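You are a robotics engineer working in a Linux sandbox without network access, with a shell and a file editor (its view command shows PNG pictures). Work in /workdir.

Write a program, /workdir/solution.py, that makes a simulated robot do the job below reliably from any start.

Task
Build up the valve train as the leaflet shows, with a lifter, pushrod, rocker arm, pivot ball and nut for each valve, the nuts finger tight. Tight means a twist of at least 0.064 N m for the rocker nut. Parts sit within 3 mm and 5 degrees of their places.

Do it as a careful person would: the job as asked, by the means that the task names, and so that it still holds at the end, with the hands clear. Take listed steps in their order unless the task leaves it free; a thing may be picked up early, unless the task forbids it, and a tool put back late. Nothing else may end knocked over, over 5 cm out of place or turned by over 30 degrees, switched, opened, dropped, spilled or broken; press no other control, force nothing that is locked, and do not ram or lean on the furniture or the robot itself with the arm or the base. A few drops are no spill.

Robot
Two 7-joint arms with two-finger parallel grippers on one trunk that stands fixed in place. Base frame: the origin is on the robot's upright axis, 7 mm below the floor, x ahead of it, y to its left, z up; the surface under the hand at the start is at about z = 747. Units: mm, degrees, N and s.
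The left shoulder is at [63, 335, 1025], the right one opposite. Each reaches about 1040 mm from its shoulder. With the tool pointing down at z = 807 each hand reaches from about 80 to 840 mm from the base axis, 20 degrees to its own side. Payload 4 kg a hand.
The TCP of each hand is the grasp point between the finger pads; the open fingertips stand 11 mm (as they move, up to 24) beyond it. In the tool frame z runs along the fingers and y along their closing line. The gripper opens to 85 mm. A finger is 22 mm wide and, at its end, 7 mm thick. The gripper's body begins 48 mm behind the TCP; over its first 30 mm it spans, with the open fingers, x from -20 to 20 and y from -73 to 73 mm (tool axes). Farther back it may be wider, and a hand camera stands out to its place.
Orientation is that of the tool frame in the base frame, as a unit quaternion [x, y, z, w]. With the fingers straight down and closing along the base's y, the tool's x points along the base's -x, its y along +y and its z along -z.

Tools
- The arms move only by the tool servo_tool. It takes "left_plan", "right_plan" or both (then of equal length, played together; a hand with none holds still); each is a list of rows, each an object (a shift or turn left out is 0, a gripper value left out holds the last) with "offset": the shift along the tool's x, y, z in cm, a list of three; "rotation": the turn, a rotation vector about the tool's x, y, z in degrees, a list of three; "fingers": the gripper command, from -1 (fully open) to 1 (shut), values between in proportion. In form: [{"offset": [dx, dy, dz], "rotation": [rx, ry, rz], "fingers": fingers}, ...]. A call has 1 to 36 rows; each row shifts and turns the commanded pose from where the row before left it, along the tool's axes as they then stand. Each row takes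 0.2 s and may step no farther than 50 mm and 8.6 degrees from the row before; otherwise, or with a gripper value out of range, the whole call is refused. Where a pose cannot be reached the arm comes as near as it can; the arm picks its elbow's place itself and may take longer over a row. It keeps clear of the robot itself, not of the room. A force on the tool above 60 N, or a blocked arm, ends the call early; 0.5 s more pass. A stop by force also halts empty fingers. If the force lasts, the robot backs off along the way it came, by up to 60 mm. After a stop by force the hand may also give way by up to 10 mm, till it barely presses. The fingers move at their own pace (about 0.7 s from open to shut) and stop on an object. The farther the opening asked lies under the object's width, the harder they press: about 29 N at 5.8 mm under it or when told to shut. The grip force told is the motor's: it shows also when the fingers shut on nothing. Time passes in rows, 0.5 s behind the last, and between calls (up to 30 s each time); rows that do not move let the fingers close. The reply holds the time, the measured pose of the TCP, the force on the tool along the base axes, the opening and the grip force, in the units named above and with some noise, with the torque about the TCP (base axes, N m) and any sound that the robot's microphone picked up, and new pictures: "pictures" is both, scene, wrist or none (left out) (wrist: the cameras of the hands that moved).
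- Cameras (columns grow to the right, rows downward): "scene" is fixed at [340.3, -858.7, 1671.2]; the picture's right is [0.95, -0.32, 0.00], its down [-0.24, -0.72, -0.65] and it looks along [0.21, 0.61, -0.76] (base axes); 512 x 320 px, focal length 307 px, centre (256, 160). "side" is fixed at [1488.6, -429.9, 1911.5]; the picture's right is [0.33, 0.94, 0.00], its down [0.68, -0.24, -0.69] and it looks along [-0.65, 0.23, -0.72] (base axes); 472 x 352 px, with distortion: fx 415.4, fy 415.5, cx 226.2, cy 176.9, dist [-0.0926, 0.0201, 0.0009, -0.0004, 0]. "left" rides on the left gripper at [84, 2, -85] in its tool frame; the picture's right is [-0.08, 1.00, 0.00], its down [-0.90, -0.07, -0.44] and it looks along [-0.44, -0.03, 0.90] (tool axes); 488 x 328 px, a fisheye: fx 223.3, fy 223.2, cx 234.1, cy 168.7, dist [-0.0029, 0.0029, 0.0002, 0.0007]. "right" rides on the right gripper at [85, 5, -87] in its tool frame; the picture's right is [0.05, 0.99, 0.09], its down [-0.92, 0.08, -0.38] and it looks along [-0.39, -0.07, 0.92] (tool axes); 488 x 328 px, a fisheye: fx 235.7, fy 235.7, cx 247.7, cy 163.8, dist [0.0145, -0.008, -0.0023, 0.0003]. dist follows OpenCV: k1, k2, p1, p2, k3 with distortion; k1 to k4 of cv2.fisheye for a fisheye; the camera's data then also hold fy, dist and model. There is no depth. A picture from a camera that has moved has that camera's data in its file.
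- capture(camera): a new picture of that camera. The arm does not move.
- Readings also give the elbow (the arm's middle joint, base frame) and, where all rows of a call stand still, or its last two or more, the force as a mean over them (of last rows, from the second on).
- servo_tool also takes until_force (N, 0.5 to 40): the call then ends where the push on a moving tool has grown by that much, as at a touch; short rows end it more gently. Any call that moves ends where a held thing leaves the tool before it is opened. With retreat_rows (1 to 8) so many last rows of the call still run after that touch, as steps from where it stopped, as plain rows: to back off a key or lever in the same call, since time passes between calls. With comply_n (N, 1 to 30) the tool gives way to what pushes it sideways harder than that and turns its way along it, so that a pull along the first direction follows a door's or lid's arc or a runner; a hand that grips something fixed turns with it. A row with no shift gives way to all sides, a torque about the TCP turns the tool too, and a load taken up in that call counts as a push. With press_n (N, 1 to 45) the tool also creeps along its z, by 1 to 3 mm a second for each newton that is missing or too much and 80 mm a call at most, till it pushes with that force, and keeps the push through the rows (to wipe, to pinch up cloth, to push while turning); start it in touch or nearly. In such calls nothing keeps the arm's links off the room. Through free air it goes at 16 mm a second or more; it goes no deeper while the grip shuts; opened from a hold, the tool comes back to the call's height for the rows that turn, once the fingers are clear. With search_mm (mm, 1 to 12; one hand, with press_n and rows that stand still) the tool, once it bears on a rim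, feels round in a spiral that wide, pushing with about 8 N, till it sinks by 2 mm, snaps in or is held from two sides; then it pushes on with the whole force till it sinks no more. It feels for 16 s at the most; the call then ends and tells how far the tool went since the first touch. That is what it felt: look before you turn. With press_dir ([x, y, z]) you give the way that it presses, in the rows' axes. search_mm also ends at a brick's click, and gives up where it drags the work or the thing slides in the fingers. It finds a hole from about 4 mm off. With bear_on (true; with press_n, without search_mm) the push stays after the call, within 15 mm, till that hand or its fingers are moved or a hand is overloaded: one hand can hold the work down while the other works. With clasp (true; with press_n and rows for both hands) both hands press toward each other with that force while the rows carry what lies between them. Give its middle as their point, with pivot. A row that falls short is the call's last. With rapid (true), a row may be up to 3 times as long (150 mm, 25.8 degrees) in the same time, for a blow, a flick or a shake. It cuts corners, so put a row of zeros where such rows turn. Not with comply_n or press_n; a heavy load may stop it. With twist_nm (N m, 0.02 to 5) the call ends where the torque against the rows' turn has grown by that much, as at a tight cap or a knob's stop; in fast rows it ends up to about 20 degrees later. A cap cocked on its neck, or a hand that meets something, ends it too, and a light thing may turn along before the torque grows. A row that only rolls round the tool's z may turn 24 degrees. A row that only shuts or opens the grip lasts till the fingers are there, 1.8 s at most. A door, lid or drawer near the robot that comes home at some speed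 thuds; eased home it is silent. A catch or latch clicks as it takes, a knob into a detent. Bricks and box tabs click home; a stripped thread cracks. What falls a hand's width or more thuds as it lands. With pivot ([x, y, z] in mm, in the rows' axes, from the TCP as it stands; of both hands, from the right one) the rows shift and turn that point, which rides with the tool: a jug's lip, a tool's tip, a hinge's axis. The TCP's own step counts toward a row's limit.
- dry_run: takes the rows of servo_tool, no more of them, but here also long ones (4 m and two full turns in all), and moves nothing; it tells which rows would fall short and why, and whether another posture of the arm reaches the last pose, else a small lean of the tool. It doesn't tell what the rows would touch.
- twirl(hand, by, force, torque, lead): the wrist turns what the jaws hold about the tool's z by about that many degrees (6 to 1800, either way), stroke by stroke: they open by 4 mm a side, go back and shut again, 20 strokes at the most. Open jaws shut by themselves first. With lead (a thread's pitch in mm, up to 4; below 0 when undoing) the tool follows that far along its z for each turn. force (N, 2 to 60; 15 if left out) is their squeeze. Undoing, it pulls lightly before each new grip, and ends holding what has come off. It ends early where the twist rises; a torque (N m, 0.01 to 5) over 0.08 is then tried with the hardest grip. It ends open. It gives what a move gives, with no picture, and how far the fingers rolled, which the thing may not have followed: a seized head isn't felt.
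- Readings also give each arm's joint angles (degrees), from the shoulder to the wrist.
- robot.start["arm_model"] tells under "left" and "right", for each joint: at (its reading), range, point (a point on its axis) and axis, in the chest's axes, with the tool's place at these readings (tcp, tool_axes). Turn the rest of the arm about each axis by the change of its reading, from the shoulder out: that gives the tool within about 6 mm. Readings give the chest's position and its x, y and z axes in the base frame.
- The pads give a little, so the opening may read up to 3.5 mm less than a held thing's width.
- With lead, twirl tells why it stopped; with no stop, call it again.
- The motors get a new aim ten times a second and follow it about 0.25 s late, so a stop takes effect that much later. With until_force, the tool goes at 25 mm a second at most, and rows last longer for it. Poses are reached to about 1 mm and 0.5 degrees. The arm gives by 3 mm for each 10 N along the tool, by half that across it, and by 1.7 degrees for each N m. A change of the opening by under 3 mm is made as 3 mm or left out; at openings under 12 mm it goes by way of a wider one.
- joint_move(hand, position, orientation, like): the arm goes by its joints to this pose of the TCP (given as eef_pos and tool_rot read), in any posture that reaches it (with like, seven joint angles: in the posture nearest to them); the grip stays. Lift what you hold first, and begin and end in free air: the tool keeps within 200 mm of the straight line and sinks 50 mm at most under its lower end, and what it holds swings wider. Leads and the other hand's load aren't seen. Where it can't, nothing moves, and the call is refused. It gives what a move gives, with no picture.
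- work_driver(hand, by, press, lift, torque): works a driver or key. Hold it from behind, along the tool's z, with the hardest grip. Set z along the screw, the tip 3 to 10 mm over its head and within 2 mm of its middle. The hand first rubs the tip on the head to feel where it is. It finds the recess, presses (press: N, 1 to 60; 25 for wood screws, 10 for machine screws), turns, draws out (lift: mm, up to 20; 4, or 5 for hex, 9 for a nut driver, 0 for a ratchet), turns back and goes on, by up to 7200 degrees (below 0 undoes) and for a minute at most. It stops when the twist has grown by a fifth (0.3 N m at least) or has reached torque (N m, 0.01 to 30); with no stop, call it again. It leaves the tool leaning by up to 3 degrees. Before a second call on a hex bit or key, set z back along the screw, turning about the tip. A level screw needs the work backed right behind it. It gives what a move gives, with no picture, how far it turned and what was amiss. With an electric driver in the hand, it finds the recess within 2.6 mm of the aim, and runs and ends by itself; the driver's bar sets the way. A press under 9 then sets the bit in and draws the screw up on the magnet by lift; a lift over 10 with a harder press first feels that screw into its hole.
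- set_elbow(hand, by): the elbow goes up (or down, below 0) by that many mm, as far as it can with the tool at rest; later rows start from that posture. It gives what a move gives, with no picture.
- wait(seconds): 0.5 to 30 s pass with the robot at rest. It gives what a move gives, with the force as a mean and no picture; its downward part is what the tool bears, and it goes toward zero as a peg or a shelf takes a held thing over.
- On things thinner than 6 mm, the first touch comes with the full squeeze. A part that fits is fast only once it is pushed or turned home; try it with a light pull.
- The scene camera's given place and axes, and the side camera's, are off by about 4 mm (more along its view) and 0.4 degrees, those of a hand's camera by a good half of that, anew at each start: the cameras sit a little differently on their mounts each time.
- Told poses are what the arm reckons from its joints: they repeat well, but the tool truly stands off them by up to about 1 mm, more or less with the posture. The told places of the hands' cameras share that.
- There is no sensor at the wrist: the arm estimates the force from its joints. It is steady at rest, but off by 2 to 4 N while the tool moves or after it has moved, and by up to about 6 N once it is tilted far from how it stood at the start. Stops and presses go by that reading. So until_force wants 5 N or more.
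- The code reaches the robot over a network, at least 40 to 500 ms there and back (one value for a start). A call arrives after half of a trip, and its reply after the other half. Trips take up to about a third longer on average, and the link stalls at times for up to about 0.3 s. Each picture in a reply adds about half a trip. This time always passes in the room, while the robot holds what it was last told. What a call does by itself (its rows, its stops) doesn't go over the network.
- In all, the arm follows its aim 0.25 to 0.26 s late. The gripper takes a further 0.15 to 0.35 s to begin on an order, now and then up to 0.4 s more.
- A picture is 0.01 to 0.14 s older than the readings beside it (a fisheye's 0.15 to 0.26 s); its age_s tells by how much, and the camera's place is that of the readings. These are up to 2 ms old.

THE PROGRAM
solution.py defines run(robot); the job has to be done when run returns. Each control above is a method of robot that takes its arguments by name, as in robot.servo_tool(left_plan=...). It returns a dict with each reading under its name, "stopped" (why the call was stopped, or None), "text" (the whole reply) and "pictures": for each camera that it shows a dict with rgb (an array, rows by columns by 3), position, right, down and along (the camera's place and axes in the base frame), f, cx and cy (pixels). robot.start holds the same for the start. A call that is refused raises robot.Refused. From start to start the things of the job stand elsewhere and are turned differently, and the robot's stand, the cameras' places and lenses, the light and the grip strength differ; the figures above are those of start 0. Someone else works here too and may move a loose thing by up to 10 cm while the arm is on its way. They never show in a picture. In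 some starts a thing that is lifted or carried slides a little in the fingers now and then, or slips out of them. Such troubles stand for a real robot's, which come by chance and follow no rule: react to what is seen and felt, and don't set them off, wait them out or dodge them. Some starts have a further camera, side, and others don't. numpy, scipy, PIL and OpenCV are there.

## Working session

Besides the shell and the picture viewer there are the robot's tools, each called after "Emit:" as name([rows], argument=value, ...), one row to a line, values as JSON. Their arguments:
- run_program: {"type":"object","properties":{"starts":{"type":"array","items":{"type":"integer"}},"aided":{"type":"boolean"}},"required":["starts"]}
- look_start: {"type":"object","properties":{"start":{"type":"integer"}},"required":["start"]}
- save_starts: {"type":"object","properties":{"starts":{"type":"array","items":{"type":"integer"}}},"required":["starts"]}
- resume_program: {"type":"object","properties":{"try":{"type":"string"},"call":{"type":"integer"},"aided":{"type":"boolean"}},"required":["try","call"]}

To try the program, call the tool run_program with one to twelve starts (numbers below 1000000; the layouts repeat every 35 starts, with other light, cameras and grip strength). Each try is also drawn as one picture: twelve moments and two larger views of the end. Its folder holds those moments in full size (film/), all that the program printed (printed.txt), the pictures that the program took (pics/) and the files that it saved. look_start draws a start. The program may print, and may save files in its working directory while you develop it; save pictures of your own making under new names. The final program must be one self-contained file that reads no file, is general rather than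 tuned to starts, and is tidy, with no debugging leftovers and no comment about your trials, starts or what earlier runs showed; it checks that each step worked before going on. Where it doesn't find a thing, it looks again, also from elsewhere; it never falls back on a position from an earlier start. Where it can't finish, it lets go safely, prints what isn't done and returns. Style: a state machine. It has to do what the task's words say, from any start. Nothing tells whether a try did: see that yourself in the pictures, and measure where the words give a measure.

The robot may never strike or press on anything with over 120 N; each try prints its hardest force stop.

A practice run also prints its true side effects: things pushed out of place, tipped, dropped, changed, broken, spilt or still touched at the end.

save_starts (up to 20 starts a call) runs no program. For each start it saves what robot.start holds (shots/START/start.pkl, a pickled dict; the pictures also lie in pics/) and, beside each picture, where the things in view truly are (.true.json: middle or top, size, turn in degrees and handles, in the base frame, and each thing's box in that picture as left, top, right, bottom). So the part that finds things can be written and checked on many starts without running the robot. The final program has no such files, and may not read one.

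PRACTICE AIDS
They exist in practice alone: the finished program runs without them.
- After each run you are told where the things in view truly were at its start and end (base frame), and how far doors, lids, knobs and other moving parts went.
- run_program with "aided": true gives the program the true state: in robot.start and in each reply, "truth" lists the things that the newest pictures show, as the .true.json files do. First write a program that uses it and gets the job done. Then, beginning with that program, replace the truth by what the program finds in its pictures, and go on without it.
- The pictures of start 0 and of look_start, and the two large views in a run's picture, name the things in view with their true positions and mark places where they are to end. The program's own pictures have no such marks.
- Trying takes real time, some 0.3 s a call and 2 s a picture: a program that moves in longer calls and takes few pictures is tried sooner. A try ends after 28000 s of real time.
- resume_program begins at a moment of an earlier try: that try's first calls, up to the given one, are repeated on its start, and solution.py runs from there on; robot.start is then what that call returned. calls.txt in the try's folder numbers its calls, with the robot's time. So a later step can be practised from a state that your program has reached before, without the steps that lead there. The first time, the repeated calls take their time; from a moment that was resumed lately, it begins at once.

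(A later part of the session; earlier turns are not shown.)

```bash
cd /workdir && cat src/k_job.py
```

```text
# ---------------------------------------------------------------------------- the job


class State(enum.Enum):
    LOCATE = enum.auto()
    SURVEY = enum.auto()
    RECOUNT = enum.auto()
    CHOOSE = enum.auto()
    INSPECT = enum.auto()
    PUSH = enum.auto()
    PICK = enum.auto()
    SET_DOWN = enum.auto()
    FIT = enum.auto()
    VERIFY = enum.auto()
    TAP = enum.auto()
    REGRIP = enum.auto()
    TIGHTEN = enum.auto()
    SQUARE = enum.auto()
    RECOVER = enum.auto()
    FINISH = enum.auto()


class Job:
    """The state machine: each state is a method that gives the next state."""

    MOST_LAPS, MOST_FIT_TRIES, MOST_SQUARINGS, MOST_SETBACKS = 6, 4, 3, 12

    def __init__(self, robot):
        self.state = State.LOCATE
        self.link = Link(robot)
        self.arms = [Arm(self.link, side) for side in ("right", "left")]
        self.bench = self.target = self.plan = None
        self.views = [View(robot.start["pictures"]["scene"], Mount()), *(arm.first_view for arm in self.arms)]
        self.laps = self.setbacks = self.fit_tries = self.squarings = 0
        self.slack_nuts, self.unchecked_rockers = set(), set(range(len(VALVE_YS)))

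    def run(self):
        while self.state is not State.FINISH:
            try:
                note(self.state.name, job=self)  # dev
                self.state = getattr(self, self.state.name.lower())()
            except (Trouble, ValueError, IndexError) as trouble:
                print(f"{self.state.name}: {trouble}")
                note("trouble", "" if isinstance(trouble, Trouble) else traceback.format_exc())  # dev
                self.setbacks += 1
                if isinstance(trouble, NoWay):
                    self.bench.cramped = True
                self.state = State.RECOVER if self.setbacks <= self.MOST_SETBACKS + 3 else State.FINISH
        note(self.state.name, job=self)  # dev
        self.finish()

    def open_valves(self, kind):
        return [valve for valve in range(len(VALVE_YS)) if (kind, valve) not in self.bench.fitted]

    def wanted(self):
        return {kind: len(self.open_valves(kind)) for kind in KINDS if self.open_valves(kind)}

    def record(self, kind, valve, part):
        """Notes that this part, or none, sits in a valve's seat for its kind."""
        self.bench.fitted.pop((kind, valve), None)
        self.slack_nuts.discard(valve if kind is NUT else None)
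        if part:
            self.bench.fitted[kind, valve] = part
            if kind is NUT:
                self.slack_nuts.add(valve)

    def employ(self, arm):
        """Parks the other arm, so that only one is ever over the table."""
        if arm is not self.arm:
            self.bench.travel(self.arm, [parked(self.bench, self.arm)])
            self.arm = arm
        return arm

    def plan_for(self, part):
        """The best way to go on with a part: straight to its seat unless that is very awkward, else by shifting it."""
        def best(planner, **more):
            plans = [plan for arm in self.arms if (plan := planner(self.bench, arm, part, **more))]
            return min(plans, key=lambda plan: plan.cost + 8 * (plan.arm is not self.arm), default=None)

        direct = best(direct_plan, valves=self.open_valves(part.kind))
        if direct and direct.cost < SHIFTING_COST:
            return direct
        shifting = best(shifting_plan)
        if direct and not (shifting and shifting.cost + SHIFTING_COST < direct.cost):
            return direct
        return shifting or best(pushing_plan)

    def reach_for(self, nut):
        """The arm that best reaches a nut on its stud from above, and the tool's pose for turning it."""
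        grips = [(cost + 10 * (arm is not self.arm), arm, grip)
                 for arm in self.arms for cost, grip in nut_grips(arm, nut)]
        if not grips:
            raise Trouble("no hand can reach the stud from above")
        _, arm, grip = min(grips, key=lambda choice: choice[0])
        note("lean %.0f" % angle_between(grip[:3, 2], -Z), arm.side)  # dev
        return self.employ(arm), grip

    def locate(self):
        """Finds the engine roughly in the pictures at hand."""
        self.bench = Bench(spot_engine(self.views, TABLE_HEIGHT)[0])
        for arm in self.arms:
            arm.swing(parked(self.bench, arm))
        return State.SURVEY

    def survey(self):
        """Looks over the whole table for the engine, the trays and the parts still wanted."""
        bench = self.bench
        views = [view for arm in self.arms for view in tour(bench, self.employ(arm), self.laps)]
        self.laps += 1
        if bench.table is None:
            self.views = self.views[:3] + views[self.laps % 3::3]
            views += [arm.first_view for arm in self.arms]
            measure_bench(bench, views)
        elif len(trays := find_trays(views, bench.engine)) >= len(bench.table.trays):
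            bench.table.trays = trays
        take_stock(bench, views, self.wanted())
        return State.RECOUNT if self.setbacks and self.plan else State.CHOOSE

    def recount(self):
        """Looks at the row of seats being filled: a lost part may have dropped into one, or upset another."""
        kind = self.plan.part.kind
        for valve in self.open_valves(NUT) if kind is NUT else range(len(VALVE_YS)):
            part = seated(self.bench, kind, valve)
            arm = self.employ(min(self.arms, key=lambda arm: np.linalg.norm(arm.shoulder - self.bench.engine[:3, 3])))
            there = any(seen_in_place(view, part) for view in seat_views(self.bench, arm, part))
            self.record(kind, valve, part if there else None)
        return State.CHOOSE

    def choose(self):
        """Picks what comes next, in the leaflet's order."""
        if self.setbacks > self.MOST_SETBACKS:
            return State.FINISH
        if self.slack_nuts:
            return State.TIGHTEN
        if not self.wanted():
            return State.SQUARE if self.unchecked_rockers and self.squarings < self.MOST_SQUARINGS else State.FINISH
        parts = of_kind(next(iter(self.wanted())), self.bench.loose + self.bench.hunches)
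        if not parts:
            return State.SURVEY if self.laps < self.MOST_LAPS else State.FINISH
        self.target = max(parts, key=lambda part: (min(part.score, SURE), part is self.target, abs(part.centre[1])))
        return State.INSPECT

    def inspect(self):
        """Measures the chosen part from near by, and plans how to take it."""
        bench, guess = self.bench, self.target
        plan = self.plan_for(guess) if guess in bench.loose and guess.score > LIKELY else None
        arm = plan.arm if plan else min(self.arms, key=lambda arm: np.linalg.norm(arm.shoulder - guess.centre))
        try:
            views = close_views(bench, self.employ(arm), guess.centre)
        except NoWay:
            if guess in bench.loose:
                raise
            return State.CHOOSE
        finally:
            (bench.loose if guess in bench.loose else bench.hunches).remove(guess)
        found = search(bench, views, guess.kind, guess.centre, 20)
        if found and np.linalg.norm(found[0].centre - guess.centre) > 8:
            found = search(bench, views, guess.kind, found[0].centre, 25)
        note("inspect", guess.kind.name, guess.centre, "%.2f" % guess.score, [(p.centre - guess.centre, round(p.score, 2)) for p in found[:2]],  # dev
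             shot=(views[0], (found or [guess])[0]), shot2=(views[1], (found or [guess])[0]))  # dev
        if not found or found[0].score < min(0.6, 0.68 - 0.04 * self.laps):
            known = len(bench.loose)
            found = search(bench, views, guess.kind, guess.centre, 130, 3)
            bench.loose = sift(bench.loose + [part for part in found if part.score > SURE])
            note("wide", [(p.centre, round(p.score, 2)) for p in found])  # dev
            self.setbacks += len(bench.loose) > known
            vanished = guess.score >= SURE and len(bench.loose) <= known
            return State.SURVEY if vanished and not self.laps else State.CHOOSE
        self.target = ends_told_apart(bench, arm, found[0], views) if guess.kind in (LIFTER, BALL) else found[0]
        bench.loose = [part for part in bench.loose if not part.overlaps(self.target)] + [self.target]
        plan = self.plan_for(self.target)
        if plan is None:
            self.target.score = min(guess.score, SURE) - 0.1
            raise NoWay(f"no way to take the {guess.kind.name}")
        note("plan", describe(plan))  # dev
        self.plan = plan
        return State.PICK if plan.push is None else State.PUSH

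    def push(self):
        """Pushes a part out of a place that leaves the fingers no room."""
        self.employ(self.plan.arm)
        push_aside(self.bench, aim(self.bench, self.plan))
        self.target.pose = shift(self.plan.push) @ self.target.pose
        self.setbacks += 1
        return State.CHOOSE

    def pick(self):
        self.employ(self.plan.arm)
        take(self.bench, aim(self.bench, self.plan))
        self.bench.loose.remove(self.target)
        self.fit_tries = 0
        lift(self.bench, self.plan)
        inject(self)  # dev
        return State.SET_DOWN if self.plan.valve is None else State.FIT

    def set_down(self):
        """Lays the held part where it can be taken afresh."""
        kind = self.arm.held.kind
        seats = [seated(self.bench, kind, valve).centre for valve in self.open_valves(kind)]
        taker = min(self.arms, key=lambda arm: np.linalg.norm(seats - arm.shoulder, axis=1).min())
        self.target = set_down(self.bench, self.arm, taker)
        self.bench.loose.append(self.target)
        back_off(self.bench, self.arm)
        self.setbacks += 1
        return State.CHOOSE

    def fit(self):
        self.fit_tries += 1
        part = fit(self.bench, self.arm, self.plan.valve, self.plan.width, upset=self.fit_tries > 1)
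        self.plan = replace(self.plan, part=part, tool=self.arm.pose, opening=round(self.arm.gap))
        self.target = seated(self.bench, part.kind, self.plan.valve)
        if part.kind is NUT:
            self.target.pose = self.target.pose @ turn(heading((inverse(self.target.pose) @ part.pose)[:3, 0]) * Z)
        self.record(part.kind, self.plan.valve, self.target)
        return State.VERIFY

    def verify(self):
        """Looks whether the part just put on sits right; a nut that stays doubtful is judged by tightening it."""
        part = self.target
        with contextlib.suppress(Trouble):
            back_off(self.bench, self.arm)
        views = []
        for view in itertools.chain([self.bench.look(self.arm)], seat_views(self.bench, self.arm, part)):
            if seen_in_place(view, part):
                return self.progress()
            views.append(view)
        if part.kind is LIFTER and cup_shows(views, part) < 0:
            self.plan.part = self.plan.part.flipped
        print(f"VERIFY: the {part.kind.name} does not show in its place")
        self.setbacks += 1
        if part.kind is BALL:
            return State.TAP
        return State.CHOOSE if part.kind is NUT and self.fit_tries > 1 else State.REGRIP

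    def tap(self):
        """Taps a pivot ball that has not dropped down its stud, and looks again."""
        with contextlib.suppress(Trouble):
            tap_stud(self.bench, *self.reach_for(seated(self.bench, NUT, self.plan.valve)))
        self.arm.open_to(OPEN / 2)
        if any(seen_in_place(view, self.target) for view in seat_views(self.bench, self.arm, self.target)):
            return self.progress()
        return State.REGRIP

    def regrip(self):
        """Takes a part that has not gone home again where it was let go."""
        plan, stations = self.plan, FITTINGS[self.target.kind].stations
        try:
            self.employ(plan.arm).open_to(plan.opening)
            self.bench.travel(self.arm, [plan.over()])
            take(self.bench, plan)
        except Trouble as trouble:
            print(f"REGRIP: {trouble}")
            return State.SURVEY
        finally:
            self.record(self.target.kind, plan.valve, None)
        self.arm.move(shift((stations[0] - stations[-1])[2, 3] * Z) @ self.arm.pose, step=4)
        return self.next_with_held()

    def tighten(self):
        """Turns a nut finger tight, and feels whether it has gone all the way down."""
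        valve = min(self.slack_nuts)
        nut, seat = self.bench.fitted[NUT, valve], on_valve(self.bench.engine, valve, FITTINGS[NUT].seat)
        arm, grip = self.reach_for(nut)
        tight = run_down(self.bench, arm, grip)
        proud = feel_top(arm, seat)
        nut.pose = shift(max(proud, 0) * Z) @ seat
        if proud < -5:
            self.record(NUT, valve, None)
            raise Trouble("there is no nut on the stud")
        if proud > 3 or not tight:
            raise Trouble("the nut is not down and tight")
        self.slack_nuts.remove(valve)
        return self.progress()

    def square(self):
        """Looks whether the rocker arms still lie square; a skewed one is pinched straight and its nut tried again."""
        self.squarings += 1
        for valve in sorted(self.unchecked_rockers, reverse=self.arm.side == "left"):
            rocker, nut = self.bench.fitted[ROCKER, valve], self.bench.fitted[NUT, valve]
            arm, _ = self.reach_for(nut)
            if any(abs(skew(view, rocker, nut)) <= 3 for view in seat_views(self.bench, arm, rocker)):
                self.unchecked_rockers.remove(valve)
            else:
                print(f"SQUARE: the rocker arm of valve {valve + 1} does not show square")
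                pinch_square(self.bench, arm, rocker)
                self.slack_nuts.add(valve)
        return State.CHOOSE

    def progress(self):
        self.laps, self.setbacks, self.bench.cramped = 0, 0, False
        return State.CHOOSE

    def next_with_held(self):
        """Whether to try once more to fit the held part, or to lay it down."""
        arm, plan = self.arm, self.plan
        if plan.valve is None or self.fit_tries >= self.MOST_FIT_TRIES or self.setbacks > self.MOST_SETBACKS:
            return State.SET_DOWN
        return State.FIT if any(seatings(self.bench, arm, arm.held, plan.width, [plan.valve], 1.0)) else State.SET_DOWN

    def recover(self):
        """Gets clear after a step went wrong; if the held part is gone, the whole table is looked over again."""
        arm, lost = self.arm, False
        if arm.held:
            arm.open_to(0)
            if lost := not grips_width(arm, self.plan.width):
                let_go(arm, max(arm.gap, self.plan.width))
        with contextlib.suppress(Trouble):
            back_off(self.bench, arm)
        if self.bench.table is None:
            return State.LOCATE if self.laps < self.MOST_LAPS else State.FINISH
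        if arm.held:
            return self.next_with_held()
        return State.SURVEY if lost or self.setbacks % 4 == 0 else State.CHOOSE

    def finish(self):
        """Lets go of what is held, clears the hands and tells what is left undone."""
        arm = self.arm
        with contextlib.suppress(Trouble):
            if arm.held:
                arm.feel(shift((self.bench.table_z - arm.pose[2, 3]) * Z) @ arm.pose, 4, 8)
                let_go(arm, arm.gap)
                back_off(self.bench, arm)
        with contextlib.suppress(Trouble):
            self.bench.travel(arm, [parked(self.bench, arm)])
        for kind, count in self.wanted().items():
            print(f"Not done: {count} x {kind.name} not put on")
        for valve in self.slack_nuts:
            print(f"Not done: the nut of valve {valve + 1} is not tight")
        if self.unchecked_rockers:
            print(f"Not done: {len(self.unchecked_rockers)} x rocker arm not seen square under a tight nut")
        if not (self.wanted() or self.slack_nuts or self.unchecked_rockers):
            print("Done: every part is in its place, and every nut is down and finger tight")


def run(robot):
    Job(robot).run()
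```

```bash
cd /workdir && cat src/j_steps.py
```

```text
# ---------------------------------------------------------------------------- single steps

TABLE_HEIGHT, THREAD_PITCH, FINGER_TIGHT = 740, 1.5, 0.11


def parked(bench, arm):
    side = np.sign(arm.shoulder[1])
    place = arm.shoulder + 420 * bearing(65 * side)
    return frame((*place[:2], bench.table_z + 400), bearing(65 * side - 90), -Z)


def tour(bench, arm, lap):
    """Pictures of this arm's half of the table; later laps look from nearer and from elsewhere."""
    side = np.sign(arm.shoulder[1])
    ys = (0, 210, 420) if lap == 0 else (10 + 50 * (lap % 2), 190, 330, 470)
    front, back = (-170, 110) if lap == 0 else (-130 - 50 * (lap % 2), 70 + 70 * (lap % 2))
    stops = [((x, side * y, 0), 300 if lap else 410, -Z, -X) for x, row in ((front, ys), (back, ys[::-1])) for y in row]
    stops += [((0, 0, 170), 250, (0.5, -0.4 * side, -1), -side * Y), ((0, 0, 170), 250, (0.2, 0, -1), side * Y)]
    views = []
    for target, *how in stops:
        with contextlib.suppress(Trouble):
            views.append(bench.look_at(arm, apply(rigid(bench.engine), target), *how))
    return views


def measure_bench(bench, views):
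    """Measures the engine, the cameras' mounts and the table from pictures taken with open fingers."""
    for mount in {view.mount for view in views}:
        mount.correct(spot_pads([view for view in views if view.mount is mount]))
    for view in views:
        mask_fingers(view, OPEN)
    engine = calibrate(views, bench.engine, (10, 8, 6, 4, 3, 2, 2, 1.5))
    note("engine", engine[:3, 3], "s%.3f" % scale_of(engine), agreement(views, ENGINE, engine))  # dev
    if agreement(views, ENGINE, engine) < 0.5:
        raise Trouble("the engine does not show clearly")
    bench.engine, bench.table = engine, Table(views, engine)


def take_stock(bench, views, wanted):
    """Notes where the wanted parts lie, and other places worth a look, among them where parts lay before."""
    for view in views:
        view.screens = bench.table.screens
    found = find_parts(views, bench.table, wanted) if wanted else []
    earlier = [replace(part, score=0.6) for part in bench.loose if part.score > SURE]
    bench.loose, bench.hunches = [], []
    for kind, count in wanted.items():
        parts = bench.unfitted(of_kind(kind, found + earlier))
        bench.loose += parts[:count]
        bench.hunches += parts[count:count + 5]
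    note("found", [(p.kind.name[:3], round(p.score, 2)) for p in found if p.score < 0.7], len(found))  # dev


def close_views(bench, arm, place):
    """Two near pictures of a place, from either side of the line to the engine."""
    local = apply(inverse(bench.engine), place)
    inward = unit((apply(bench.engine, np.clip(local, *np.transpose(BLOCK))) - place) * (1, 1, 0) + 1e-3 * X)
    aside = np.cross(Z, inward)
    aside *= np.sign(aside @ (place - arm.pose[:3, 3]))
    return [bench.look_at(arm, place, 185, 0.33 * (inward + way * aside) - Z) for way in (1, -1)]


def ends_told_apart(bench, arm, part, views):
    """The lifter or pivot ball with its top at the right end; in doubt it is looked at from the ends that show."""
    top_shows, axis = cup_shows if part.kind is LIFTER else broad_face_shows, unit(part.pose[:3, 2])
    for end in 1, -1:
        if end * axis[2] > -0.3 and (abs(top_shows(views, part)) < 0.6 or abs(axis[2]) < 0.3):
            with contextlib.suppress(NoWay):
                views = [*views, bench.look_at(arm, part.centre, 175, -end * axis - 0.9 * Z)]
    note("ends", "%.2f" % top_shows(views, part), len(views), shot=(views[-1], part), shot2=(views[-2], part))  # dev
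    if top_shows(views, part) > -0.05:
        return part
    return replace(settled(bench.table, firm_up(views, part.flipped)), score=part.score)


def search(bench, views, kind, place, radius, count=1):
    """The parts of a kind that near pictures show about a place."""
    cells = bench.table.cells(2.5)
    cells = cells[np.linalg.norm((cells - place)[:, :2], axis=1) < radius]
    fixed = find_in_fixtures(views, bench.table, cells, [kind])
    lying = find_lying([view.halved() for view in views], bench.table, cells, {kind: count}, fixed)
    lying = [polished(views, bench.table, part) for part in lying]
    lying = [part for part in lying if not out_of_place(bench.table, part, 2)]
    return bench.unfitted(settled(bench.table, part) for part in fixed + lying)


def seen_again(view, part):
    """The part as one more picture shows it, shifted and turned on its ground."""
    offsets = box(np.arange(-5, 5.1, 0.7), np.arange(-5, 5.1, 0.7), (0,))
    scores = likeness([view], part.kind, part.pose, offsets) - 0.02 * np.linalg.norm(offsets, axis=1)
    near = Part(part.kind, shift(offsets[scores.argmax()]) @ part.pose)
    return refine([view], near, (2, 1.5), (1, 1, 0.01, 0.01, 0.01, 3))


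def seen_in_hand(view, held, upset):
    """The held part, slid and swivelled between the pads if a picture clearly shows it so.

    A part is likeliest to sag; only one that may have been upset is sought far from how it was taken.
    """
    def swivelled(angle):
        return turn_about(17 * Z, angle * Y) @ held.pose

    play, travel = (1.0, 0) if held.kind is PUSHROD else (2.5, 7.2)
    slides = box(np.arange(-travel, travel + 0.1, 0.6), (0,), np.arange(-travel, travel + 0.1, 0.9))
    swivels = np.arange(-90, 90.1, play) if upset else np.arange(-15, 15.1, play / 2)
    moves = slides @ view.tool[:3, :3].T
    scores = np.array([likeness([view], held.kind, view.tool @ swivelled(angle), moves) for angle in swivels])
    change = np.hypot(np.linalg.norm(moves * np.where(moves * Z < 0, 0.45, 1), axis=1), 0.8 * swivels[:, None] / play)
    doubt = 0.13 * np.minimum(change, change ** 2)
    i, j = np.unravel_index((scores - (0.5 * np.tanh(2 * doubt) if upset else doubt)).argmax(), scores.shape)
    note("in hand", slides[j, ::2], swivels[i], "%.2f" % scores[i, j])  # dev
    if scores[i, j] > 0.6:
        return Part(held.kind, shift(slides[j]) @ swivelled(swivels[i]), scores[i, j])
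    if change[i, j] > 4 or scores[i, j] < 0.18 and (held.kind is NUT or not upset):
        raise Trouble(f"the {held.kind.name} does not show in the fingers as it was taken")
    return held


def engine_offset(bench, view, held=None):
    """How this one picture shows the engine shifted, which is the arm's own error in this posture."""
    def sights(values):
        return [(view, ENGINE, inverse(view.pose) @ shift(values) @ bench.engine)]

    view.screens = [(part.kind.shape, part.pose) for part in bench.fitted.values()]
    view.screens += [(held.kind.shape, view.tool @ held.pose)] if held else []
    offset = align(sights, np.zeros(3), (0.7, 0.7, 0.4), (3, 2, 2))
    note("engine offset", offset)  # dev
    return shift(offset)


def grips_width(arm, width):
    return 0.85 * width - 3.5 < arm.gap < 1.16 * width + 1.5


def check_grip(arm, width):
    if not grips_width(arm, width):
        raise Trouble(f"the fingers stand {arm.gap:.0f} mm apart on a part {width:.0f} mm wide")


@contextlib.contextmanager
def retreating(arm, pose, gap):
    """Should the step go wrong, sets the fingers to this gap and draws the tool back to this pose."""
    try:
        yield
    except Trouble:
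        with contextlib.suppress(Trouble):
            arm.open_to(gap)
            arm.move(pose, step=10)
        raise


def aim(bench, plan):
    """Goes over the planned part, and gives the plan as a last look corrects it."""
    arm, part = plan.arm, plan.part
    arm.open_to(plan.opening)
    bench.travel(arm, [plan.over()])
    view = bench.look(arm)
    seen = seen_again(view, part)
    note("hover", seen.centre - part.centre, "%.2f" % seen.score, shot=(view, seen))  # dev
    bench.fingerprints += list(fingertips(plan.tool, np.array(plan.opening)))
    if seen.score < DOUBTFUL:
        if plan.push is not None:
            return plan
        raise Trouble(f"the {part.kind.name} is no longer where it was")
    steepness = 0 if part.bottom < part.centre[2] - 50 else unit(view.eye - part.centre)[2] ** 2
    slant = unit((view.eye - part.centre) * (1, 1, 0))
    moved = seen.centre - part.centre
    moved = shift(moved - (1 - steepness) * (moved @ slant) * slant)
    return replace(plan, part=Part(part.kind, moved @ part.pose), tool=moved @ plan.tool)


def reach_down(bench, plan):
    """Lowers the fingers to the planned pose, setting its height by touch if it is near the ground, and gives it."""
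    arm, tool, drop, lower = plan.arm, plan.tool, bench.drop(plan.tool, plan.opening), 0.0
    arm.move(plan.over(0.8))
    blocked = arm.feel(plan.over(0.12), 5, 8)
    if drop < 3 and not blocked:
        arm.settle(shift(3 * Z) @ tool)
        if arm.feel(shift(-(drop + 4) * Z) @ tool):
            lower = tool[2, 3] - drop - arm.pose[2, 3]
    note("touch", "%.1f %.1f" % (drop, lower), blocked)  # dev
    if blocked or lower < -3:
        raise Trouble(f"the fingers met something above the {plan.part.kind.name}")
    tool = shift(-lower * Z) @ tool
    arm.settle(tool)
    return tool


def take(bench, plan):
    """Goes down to the planned part and shuts the fingers on it."""
    arm = plan.arm
    with retreating(arm, plan.over(), plan.opening):
        tool = reach_down(bench, plan)
        arm.open_to(0)
        note("gap %.1f of %.1f" % (arm.gap, plan.width), arm.reading("contact_force"))  # dev
        check_grip(arm, plan.width)
    error = (inverse(arm.pose) @ tool)[:3, 3] * (1, 0, 1)
    arm.held = Part(plan.part.kind, shift(error) @ plan.held.pose)


def lift(bench, plan):
    """Lifts the part just taken off the ground or out of its sleeve."""
    arm, axis = plan.arm, plan.part.pose[:3, 2]
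    if plan.part.kind is not PUSHROD:
        arm.move(shift(10 * Z) @ arm.pose, step=10)
    elif abs(axis[2]) > 0.8:
        arm.move(shift(42 * axis * np.sign(axis[2])) @ arm.pose, step=10)
    else:
        overhang = 2 * np.linalg.norm(arm.held.centre - 17 * Z)
        arm.move(arm.drawn_in(shift((30 + overhang) * Z) @ arm.pose), step=10)
        view = bench.look(arm)
        check_grip(arm, plan.width)
        arm.held = seen_in_hand(view, arm.held, True)
        note("lifted", shot=(view, Part(arm.held.kind, view.tool @ arm.held.pose)))  # dev


def push_aside(bench, plan):
    """Sets the shut fingers behind the planned part and pushes it along the ground."""
    arm = plan.arm
    with retreating(arm, plan.over(), 0):
        tool = reach_down(bench, plan)
    arm.feel(shift(plan.push) @ tool, 4, 10)
    note("pushed", arm.pose[:3, 3] - tool[:3, 3])  # dev
    arm.move(shift(Z - 3 * unit(plan.push)) @ arm.pose, hover_over(arm.pose, 1, PUSH_RISE), step=10)


def low_stops(bench, arm, goal):
    """Tool poses just above the table and well within its edges from which to rise to a high goal, best first."""
    sink = Part(arm.held.kind, goal @ arm.held.pose).bottom - bench.table_z - 30
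    offsets = np.vstack([polygon(0, 0, -sink, radius, 16) for radius in (60, 90, 130, 170)])
    poses = np.array([arm.pose, *(shift(offset) @ goal for offset in offsets)])
    before, after = (np.linalg.norm((poses - end)[:, :2, 3], axis=1) for end in (arm.pose, goal))
    costs = before + 1.5 * after + 2 * np.maximum(EDGE_MARGIN - bench.within_edges(poses @ arm.held.pose), 0)
    useful = (costs < costs[0] + 0.3 * after[0] - 40) & (before > 0) & (arm.strain(poses) < 0.9)
    for i in np.argsort(costs):
        if useful[i] and bench.clearance(arm, poses[i], arm.hand)[0] >= TRAVEL_MARGIN - 1:
            yield poses[i]


def bring(bench, arm, valve, width, upset):
    """Brings the held part over its seat, and gives the tool's poses for putting it there."""
    stations = on_valve(bench.engine, valve, FITTINGS[arm.held.kind].stations)
    options = itertools.islice(seatings(bench, arm, arm.held, width, [valve], 1.0), 5)
    goals = [stations[0] @ spin @ inverse(arm.held.pose) for _, _, spin in options]
    for stop in itertools.islice(low_stops(bench, arm, goals[0]) if goals else (), 3):
        way = bench.route(arm, stop)
        if way and np.array(sum(way, []))[:, 2, 3].max() < goals[0][2, 3] + 20:
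            bench.travel(arm, [stop])
            break
    stations = stations @ inverse(stations[0]) @ bench.travel(arm, goals) @ arm.held.pose
    view = bench.look(arm)
    check_grip(arm, width)
    arm.held = seen_in_hand(view, arm.held, upset)
    if arm.held.kind is BALL and broad_face_shows([view], Part(BALL, view.tool @ arm.held.pose)) < -0.35:
        arm.held = arm.held.flipped
    offset = engine_offset(bench, view, arm.held)
    note("over seat", shot=(view, Part(arm.held.kind, view.tool @ arm.held.pose), offset @ bench.engine))  # dev
    tools = offset @ stations @ inverse(arm.held.pose)
    if np.linalg.norm(rotation_between(arm.pose, tools[0])) > 10:
        raise Trouble(f"the {arm.held.kind.name} has turned in the fingers")
    arm.settle(tools[0])
    return tools


def guided(arm):
    """Whether the held part meets its bore or stud on either side."""
    middle, plays = arm.pose, []
    for side in 5, -5:
        arm.feel(middle @ shift(side * Y), 1, 6)
        plays.append(arm.miss(middle))
        note("side", (inverse(middle) @ arm.pose)[:3, 3])  # dev
        arm.move(middle)
    return max(plays) < 3.5


def slip_on(arm, goal, beyond, leeway):
    """Lowers the held part into its bore or over its stud, feeling round if it bears too soon."""
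    def height():
        return arm.pose[2, 3] - goal[2, 3]

    start = arm.pose
    arm.feel(goal, 1.5)
    note("lowered", arm.pose[:3, 3] - goal[:3, 3], arm.reading("contact_force"))  # dev
    went_straight = height() <= leeway
    for width in 3, 5:
        if height() > leeway:
            arm.follow([], rest=3, press_n=7, search_mm=width, press_dir=list(-arm.pose[2, :3]))
            note("searched", arm.pose[:3, 3] - goal[:3, 3], arm.reading("contact_force"), str(arm.link.readings["stopped"])[30:70])  # dev
    if height() > leeway or np.linalg.norm((arm.pose - goal)[:2, 3]) > 7 or not (went_straight or guided(arm)):
        arm.move(shift((start - arm.pose)[2, 3] * Z) @ arm.pose, step=10)
        raise Trouble(f"the {arm.held.kind.name} does not go down into its place")
    if height() > beyond + 3:
        arm.feel(shift(-height() * Z) @ arm.pose, 1.5, 8)


def stand_in_cup(arm, above, upright, leaning):
    """Feels the pushrod's foot into the lifter's cup and leans the rod into its guide."""
    for aside in 0, 7, -7, 14, -14:
        error = shift(aside * bearing(heading(above[:3, 1]) + 90))
        if aside:
            arm.move(shift((above - arm.pose)[2, 3] * Z) @ arm.pose, error @ above, step=8)
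        touched = arm.feel(error @ shift(-10 * Z) @ upright, 1.5)
        height = arm.pose[2, 3] - upright[2, 3]
        note("foot", touched, arm.pose[:3, 3] - upright[:3, 3], arm.reading("contact_force"))  # dev
        if touched and (-2.5 if aside else -5) < height < 5:
            arm.move(shift(Z) @ arm.pose, shift(height * Z) @ leaning, step=4)
            return
    raise Trouble("the pushrod's foot missed the lifter's cup")


def back_off(bench, arm):
    """Draws the hand up or back, whichever leaves more room."""
    ways = [arm.drawn_in(pose) for pose in (shift(30 * Z) @ arm.pose, arm.pose @ shift(0, 0, -30))]
    rooms = [bench.clearance(arm, glide(arm.pose, way, 8)[1:], hand_balls(round(arm.gap))).min() for way in ways]
    arm.move(ways[np.minimum(rooms, 3).argmax()], step=10)


def let_go(arm, width):
    """Opens the fingers; gives the part as it was last held."""
    part = Part(arm.held.kind, arm.pose @ arm.held.pose, SURE)
    arm.open_to(width + 10)
    arm.held = None
    return part


def fit(bench, arm, valve, width, upset):
    """Puts the held part in its place, and gives it as it was last held."""
    kind = arm.held.kind
    tools = bring(bench, arm, valve, width, upset)
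    with retreating(arm, tools[0], 0):
        if kind is PUSHROD:
            stand_in_cup(arm, *tools)
        else:
            beyond, leeway = {LIFTER: (0, 19), ROCKER: (3, 11), BALL: (0, 5), NUT: (4, 7.5)}[kind]
            slip_on(arm, shift(-beyond * Z) @ tools[1], beyond, leeway)
    if kind is NUT:
        arm.settle(shift(1.5 * Z) @ arm.pose)  # The opening fingers must not drag the rocker arm.
    return let_go(arm, width)


def seated(bench, kind, valve):
    """A part as it sits once it has been put on."""
    ways = FITTINGS[kind]
    return Part(kind, on_valve(bench.engine, valve, ways.stations[-1] if kind is NUT else ways.seat), SURE)


def seat_views(bench, arm, part):
    """Slanting pictures of a part on the engine, each taken only when it is asked for."""
    for side in 0.3, -0.3:
        with contextlib.suppress(Trouble):
            yield bench.look_at(arm, part.centre, 200, rigid(bench.engine)[:3, :3] @ (0.6, side, -1))


def seen_in_place(view, part):
    """Whether the picture shows the part just where it should be."""
    turns = spins(24)[:4] if part.kind is NUT else spins(1)
    fits = [refine([view], Part(part.kind, part.pose @ spin), (3, 2), (1, 1, 1, 1, 1, 3)) for spin in turns]
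    seen = best_first(fits)[0]
    note("seated", "%.2f" % seen.score, seen.centre - part.centre, rotation_between(part.pose, seen.pose), shot=(view, part))  # dev
    right_way_up = part.kind is not LIFTER or cup_shows([view], seen) > 0.05
    return right_way_up and seen.score > 0.42 and np.linalg.norm(seen.centre - part.centre) < 4


def free_spots(bench, arm, taker):
    """Tool poses that set the held part down on bare table within easy reach of the taker, best first."""
    spots_ = bench.table.cells(30, 70)
    around = np.vstack([polygon(0, 0, 22, 25, 6), polygon(0, 0, 22, 55, 12), polygon(0, 0, 90, 90, 16)])
    room = bench.room((spots_[:, None] + around).reshape(-1, 3), np.full(len(spots_) * len(around), 20.0))
    spots_ = spots_[(room.reshape(len(spots_), -1).min(1) > 0) & (spots_[:, 2] < bench.table_z + 1)]
    tool = resting_turn(arm.held)[0]
    lying = Part(arm.held.kind, tool @ arm.held.pose)
    fingers = hand_balls(round(arm.gap + 10))
    lowest = min(lying.bottom, (apply(tool, fingers[:, :3])[:, 2] - fingers[:, 3]).min())
    turns = spins(12) @ shift(*-lying.centre[:2], 6 - lowest) @ tool
    tools = np.array([shift(spot) @ turns for spot in spots_]).reshape(-1, 4, 4)
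    probes = np.array([turn(180 * Y) @ turn(35 * bearing(way)) for way in range(0, 360, 90)])
    awkward = [np.minimum(*(taker.strain(shift(spot + 30 * Z) @ probes @ spin) for spin in spins(2))).mean()
               for spot in spots_]
    strain = arm.strain(tools)
    costs = np.linalg.norm(tools[:, :3, 3] - arm.pose[:3, 3], axis=1) + 400 * np.repeat(awkward, 12) + 100 * strain
    costs += 0.5 * np.abs(arm.postures(tools)[2] - arm.joints).max(1)
    for i in np.argsort(costs):
        if strain[i] < 0.9 and bench.clearance(arm, tools[i], fingers)[0] > 5:
            yield tools[i]


def set_down(bench, arm, taker):
    """Lays the held part on the table, as nearly the right way up as the hand allows."""
    above = bench.travel(arm, free_spots(bench, arm, taker))
    arm.feel(shift(-16 * Z) @ above)
    arm.move(shift(0.7 * Z) @ arm.pose)
    return let_go(arm, arm.gap + 4)


def nut_grips(arm, nut):
    """Tool poses for turning the nut, each with its cost, best first; the wrist has half a turn ahead of it."""
    grip = frame(nut.centre + 3 * Z, nut.pose[:3, 0], -Z) @ spins(6)
    hinge = bearing(heading(nut.centre - arm.shoulder) - 90)
    leans = np.repeat(np.arange(9), len(grip))
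    grips = np.concatenate([turn_about(grip[0, :3, 3], lean * hinge) @ grip for lean in range(9)]) @ shift(-17 * Z)
    strain, rolls = arm.strain(grips @ shift(-20 * Z)), np.abs(arm.postures(grips)[2][:, 6] + 80)
    costs = 20 * strain + 4 * leans + 0.1 * rolls
    return [(costs[i], grips[i]) for i in np.argsort(costs) if strain[i] < 1.05 and rolls[i] < 45]


def tap_stud(bench, arm, grip):
    """Sets the shut fingers on the tip of the stud under this tool pose, which levels a pivot ball caught there."""
    arm.open_to(0)
    above = bench.travel(arm, [grip @ shift(-25 * Z)])
    arm.settle(grip @ shift(-18 * Z))
    arm.feel(grip @ shift(5 * Z), 1.5, 8)
    note("tapped", arm.pose[:3, 3] - grip[:3, 3], arm.reading("contact_force"))  # dev
    arm.move(above, step=10)


def run_down(bench, arm, grip):
    """Turns a nut down its stud from this tool pose, and tells whether it came finger tight."""
    scale = scale_of(bench.engine)
    arm.open_to(30 * scale)
    bench.travel(arm, [grip @ shift(-22 * Z)])
    grip = engine_offset(bench, arm.look()) @ grip
    above = grip @ shift(-20 * Z)
    arm.settle(above)
    with retreating(arm, above, 30 * scale):
        if arm.feel(grip, 4, 8):
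            raise Trouble("the fingers met something on their way round the nut")
        arm.settle(grip)
        for _ in range(6):
            reply = arm.link.call("twirl", hand=arm.side, by=720, lead=THREAD_PITCH * scale, torque=FINGER_TIGHT)
            note("twirl", reply["fingers rolled"], arm.pose[:3, 3] - grip[:3, 3], arm.joints.round(), reply["stopped"])  # dev
            if reply["stopped"]:
                break
    arm.move(shift((above - arm.pose)[:3, 3]) @ arm.pose, step=10)
    return "torque asked for" in str(reply["stopped"])


def feel_top(arm, seat):
    """How far the shut fingers feel the top of a nut above where it is when the nut is on this seat."""
    def proud():
        return apply(arm.pose, tip_reach(0) * Z)[2] - apply(seat, NUT.shape.high)[2]

    arm.open_to(0)
    above = arm.pose
    arm.feel(above @ shift((proud() + 7) * Z))
    height = proud()
    note("nut top", "%.1f" % height)  # dev
    arm.move(above, step=10)
    return height


def skew(view, rocker, nut):
    """How far a picture shows a rocker arm turned under its nut."""
    view.screens = [(nut.kind.shape, nut.pose)]
    offsets = box(np.arange(-2.1, 2.2, 0.7), np.arange(-2.1, 2.2, 0.7), (0,))
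    angles = np.arange(-12, 13)
    scores = [likeness([view], ROCKER, rocker.pose @ turn(angle * Z), offsets).max() for angle in angles]
    note("skew", angles[np.argmax(scores)], "%.2f" % max(scores), shot=(view, rocker))  # dev
    return angles[np.argmax(scores)]


def pinch_square(bench, arm, rocker):
    """Squares a rocker arm by shutting the fingers on its sides."""
    opening = 40 * scale_of(bench.engine)
    pitches = np.array([turn(angle * Y) @ spin for angle in (0, 10, -10, 20, -20) for spin in spins(2)])
    tools = frame(apply(rocker.pose, 10 * X + 2 * Z), rocker.pose[:3, 1], -Z) @ pitches @ shift(-tip_reach(26) * Z)
    hovers = tools @ shift(-40 * Z)
    arm.open_to(opening)
    above = bench.travel(arm, hovers[np.maximum(arm.strain(tools), arm.strain(hovers)) < 0.95])
    arm.settle(above)
    with retreating(arm, above, opening):
        if arm.feel(above @ shift(40 * Z), 4, 8):
            raise Trouble("the fingers met something on their way round the rocker arm")
    arm.open_to(0)
    arm.open_to(opening)
    arm.move(above, step=10)
```

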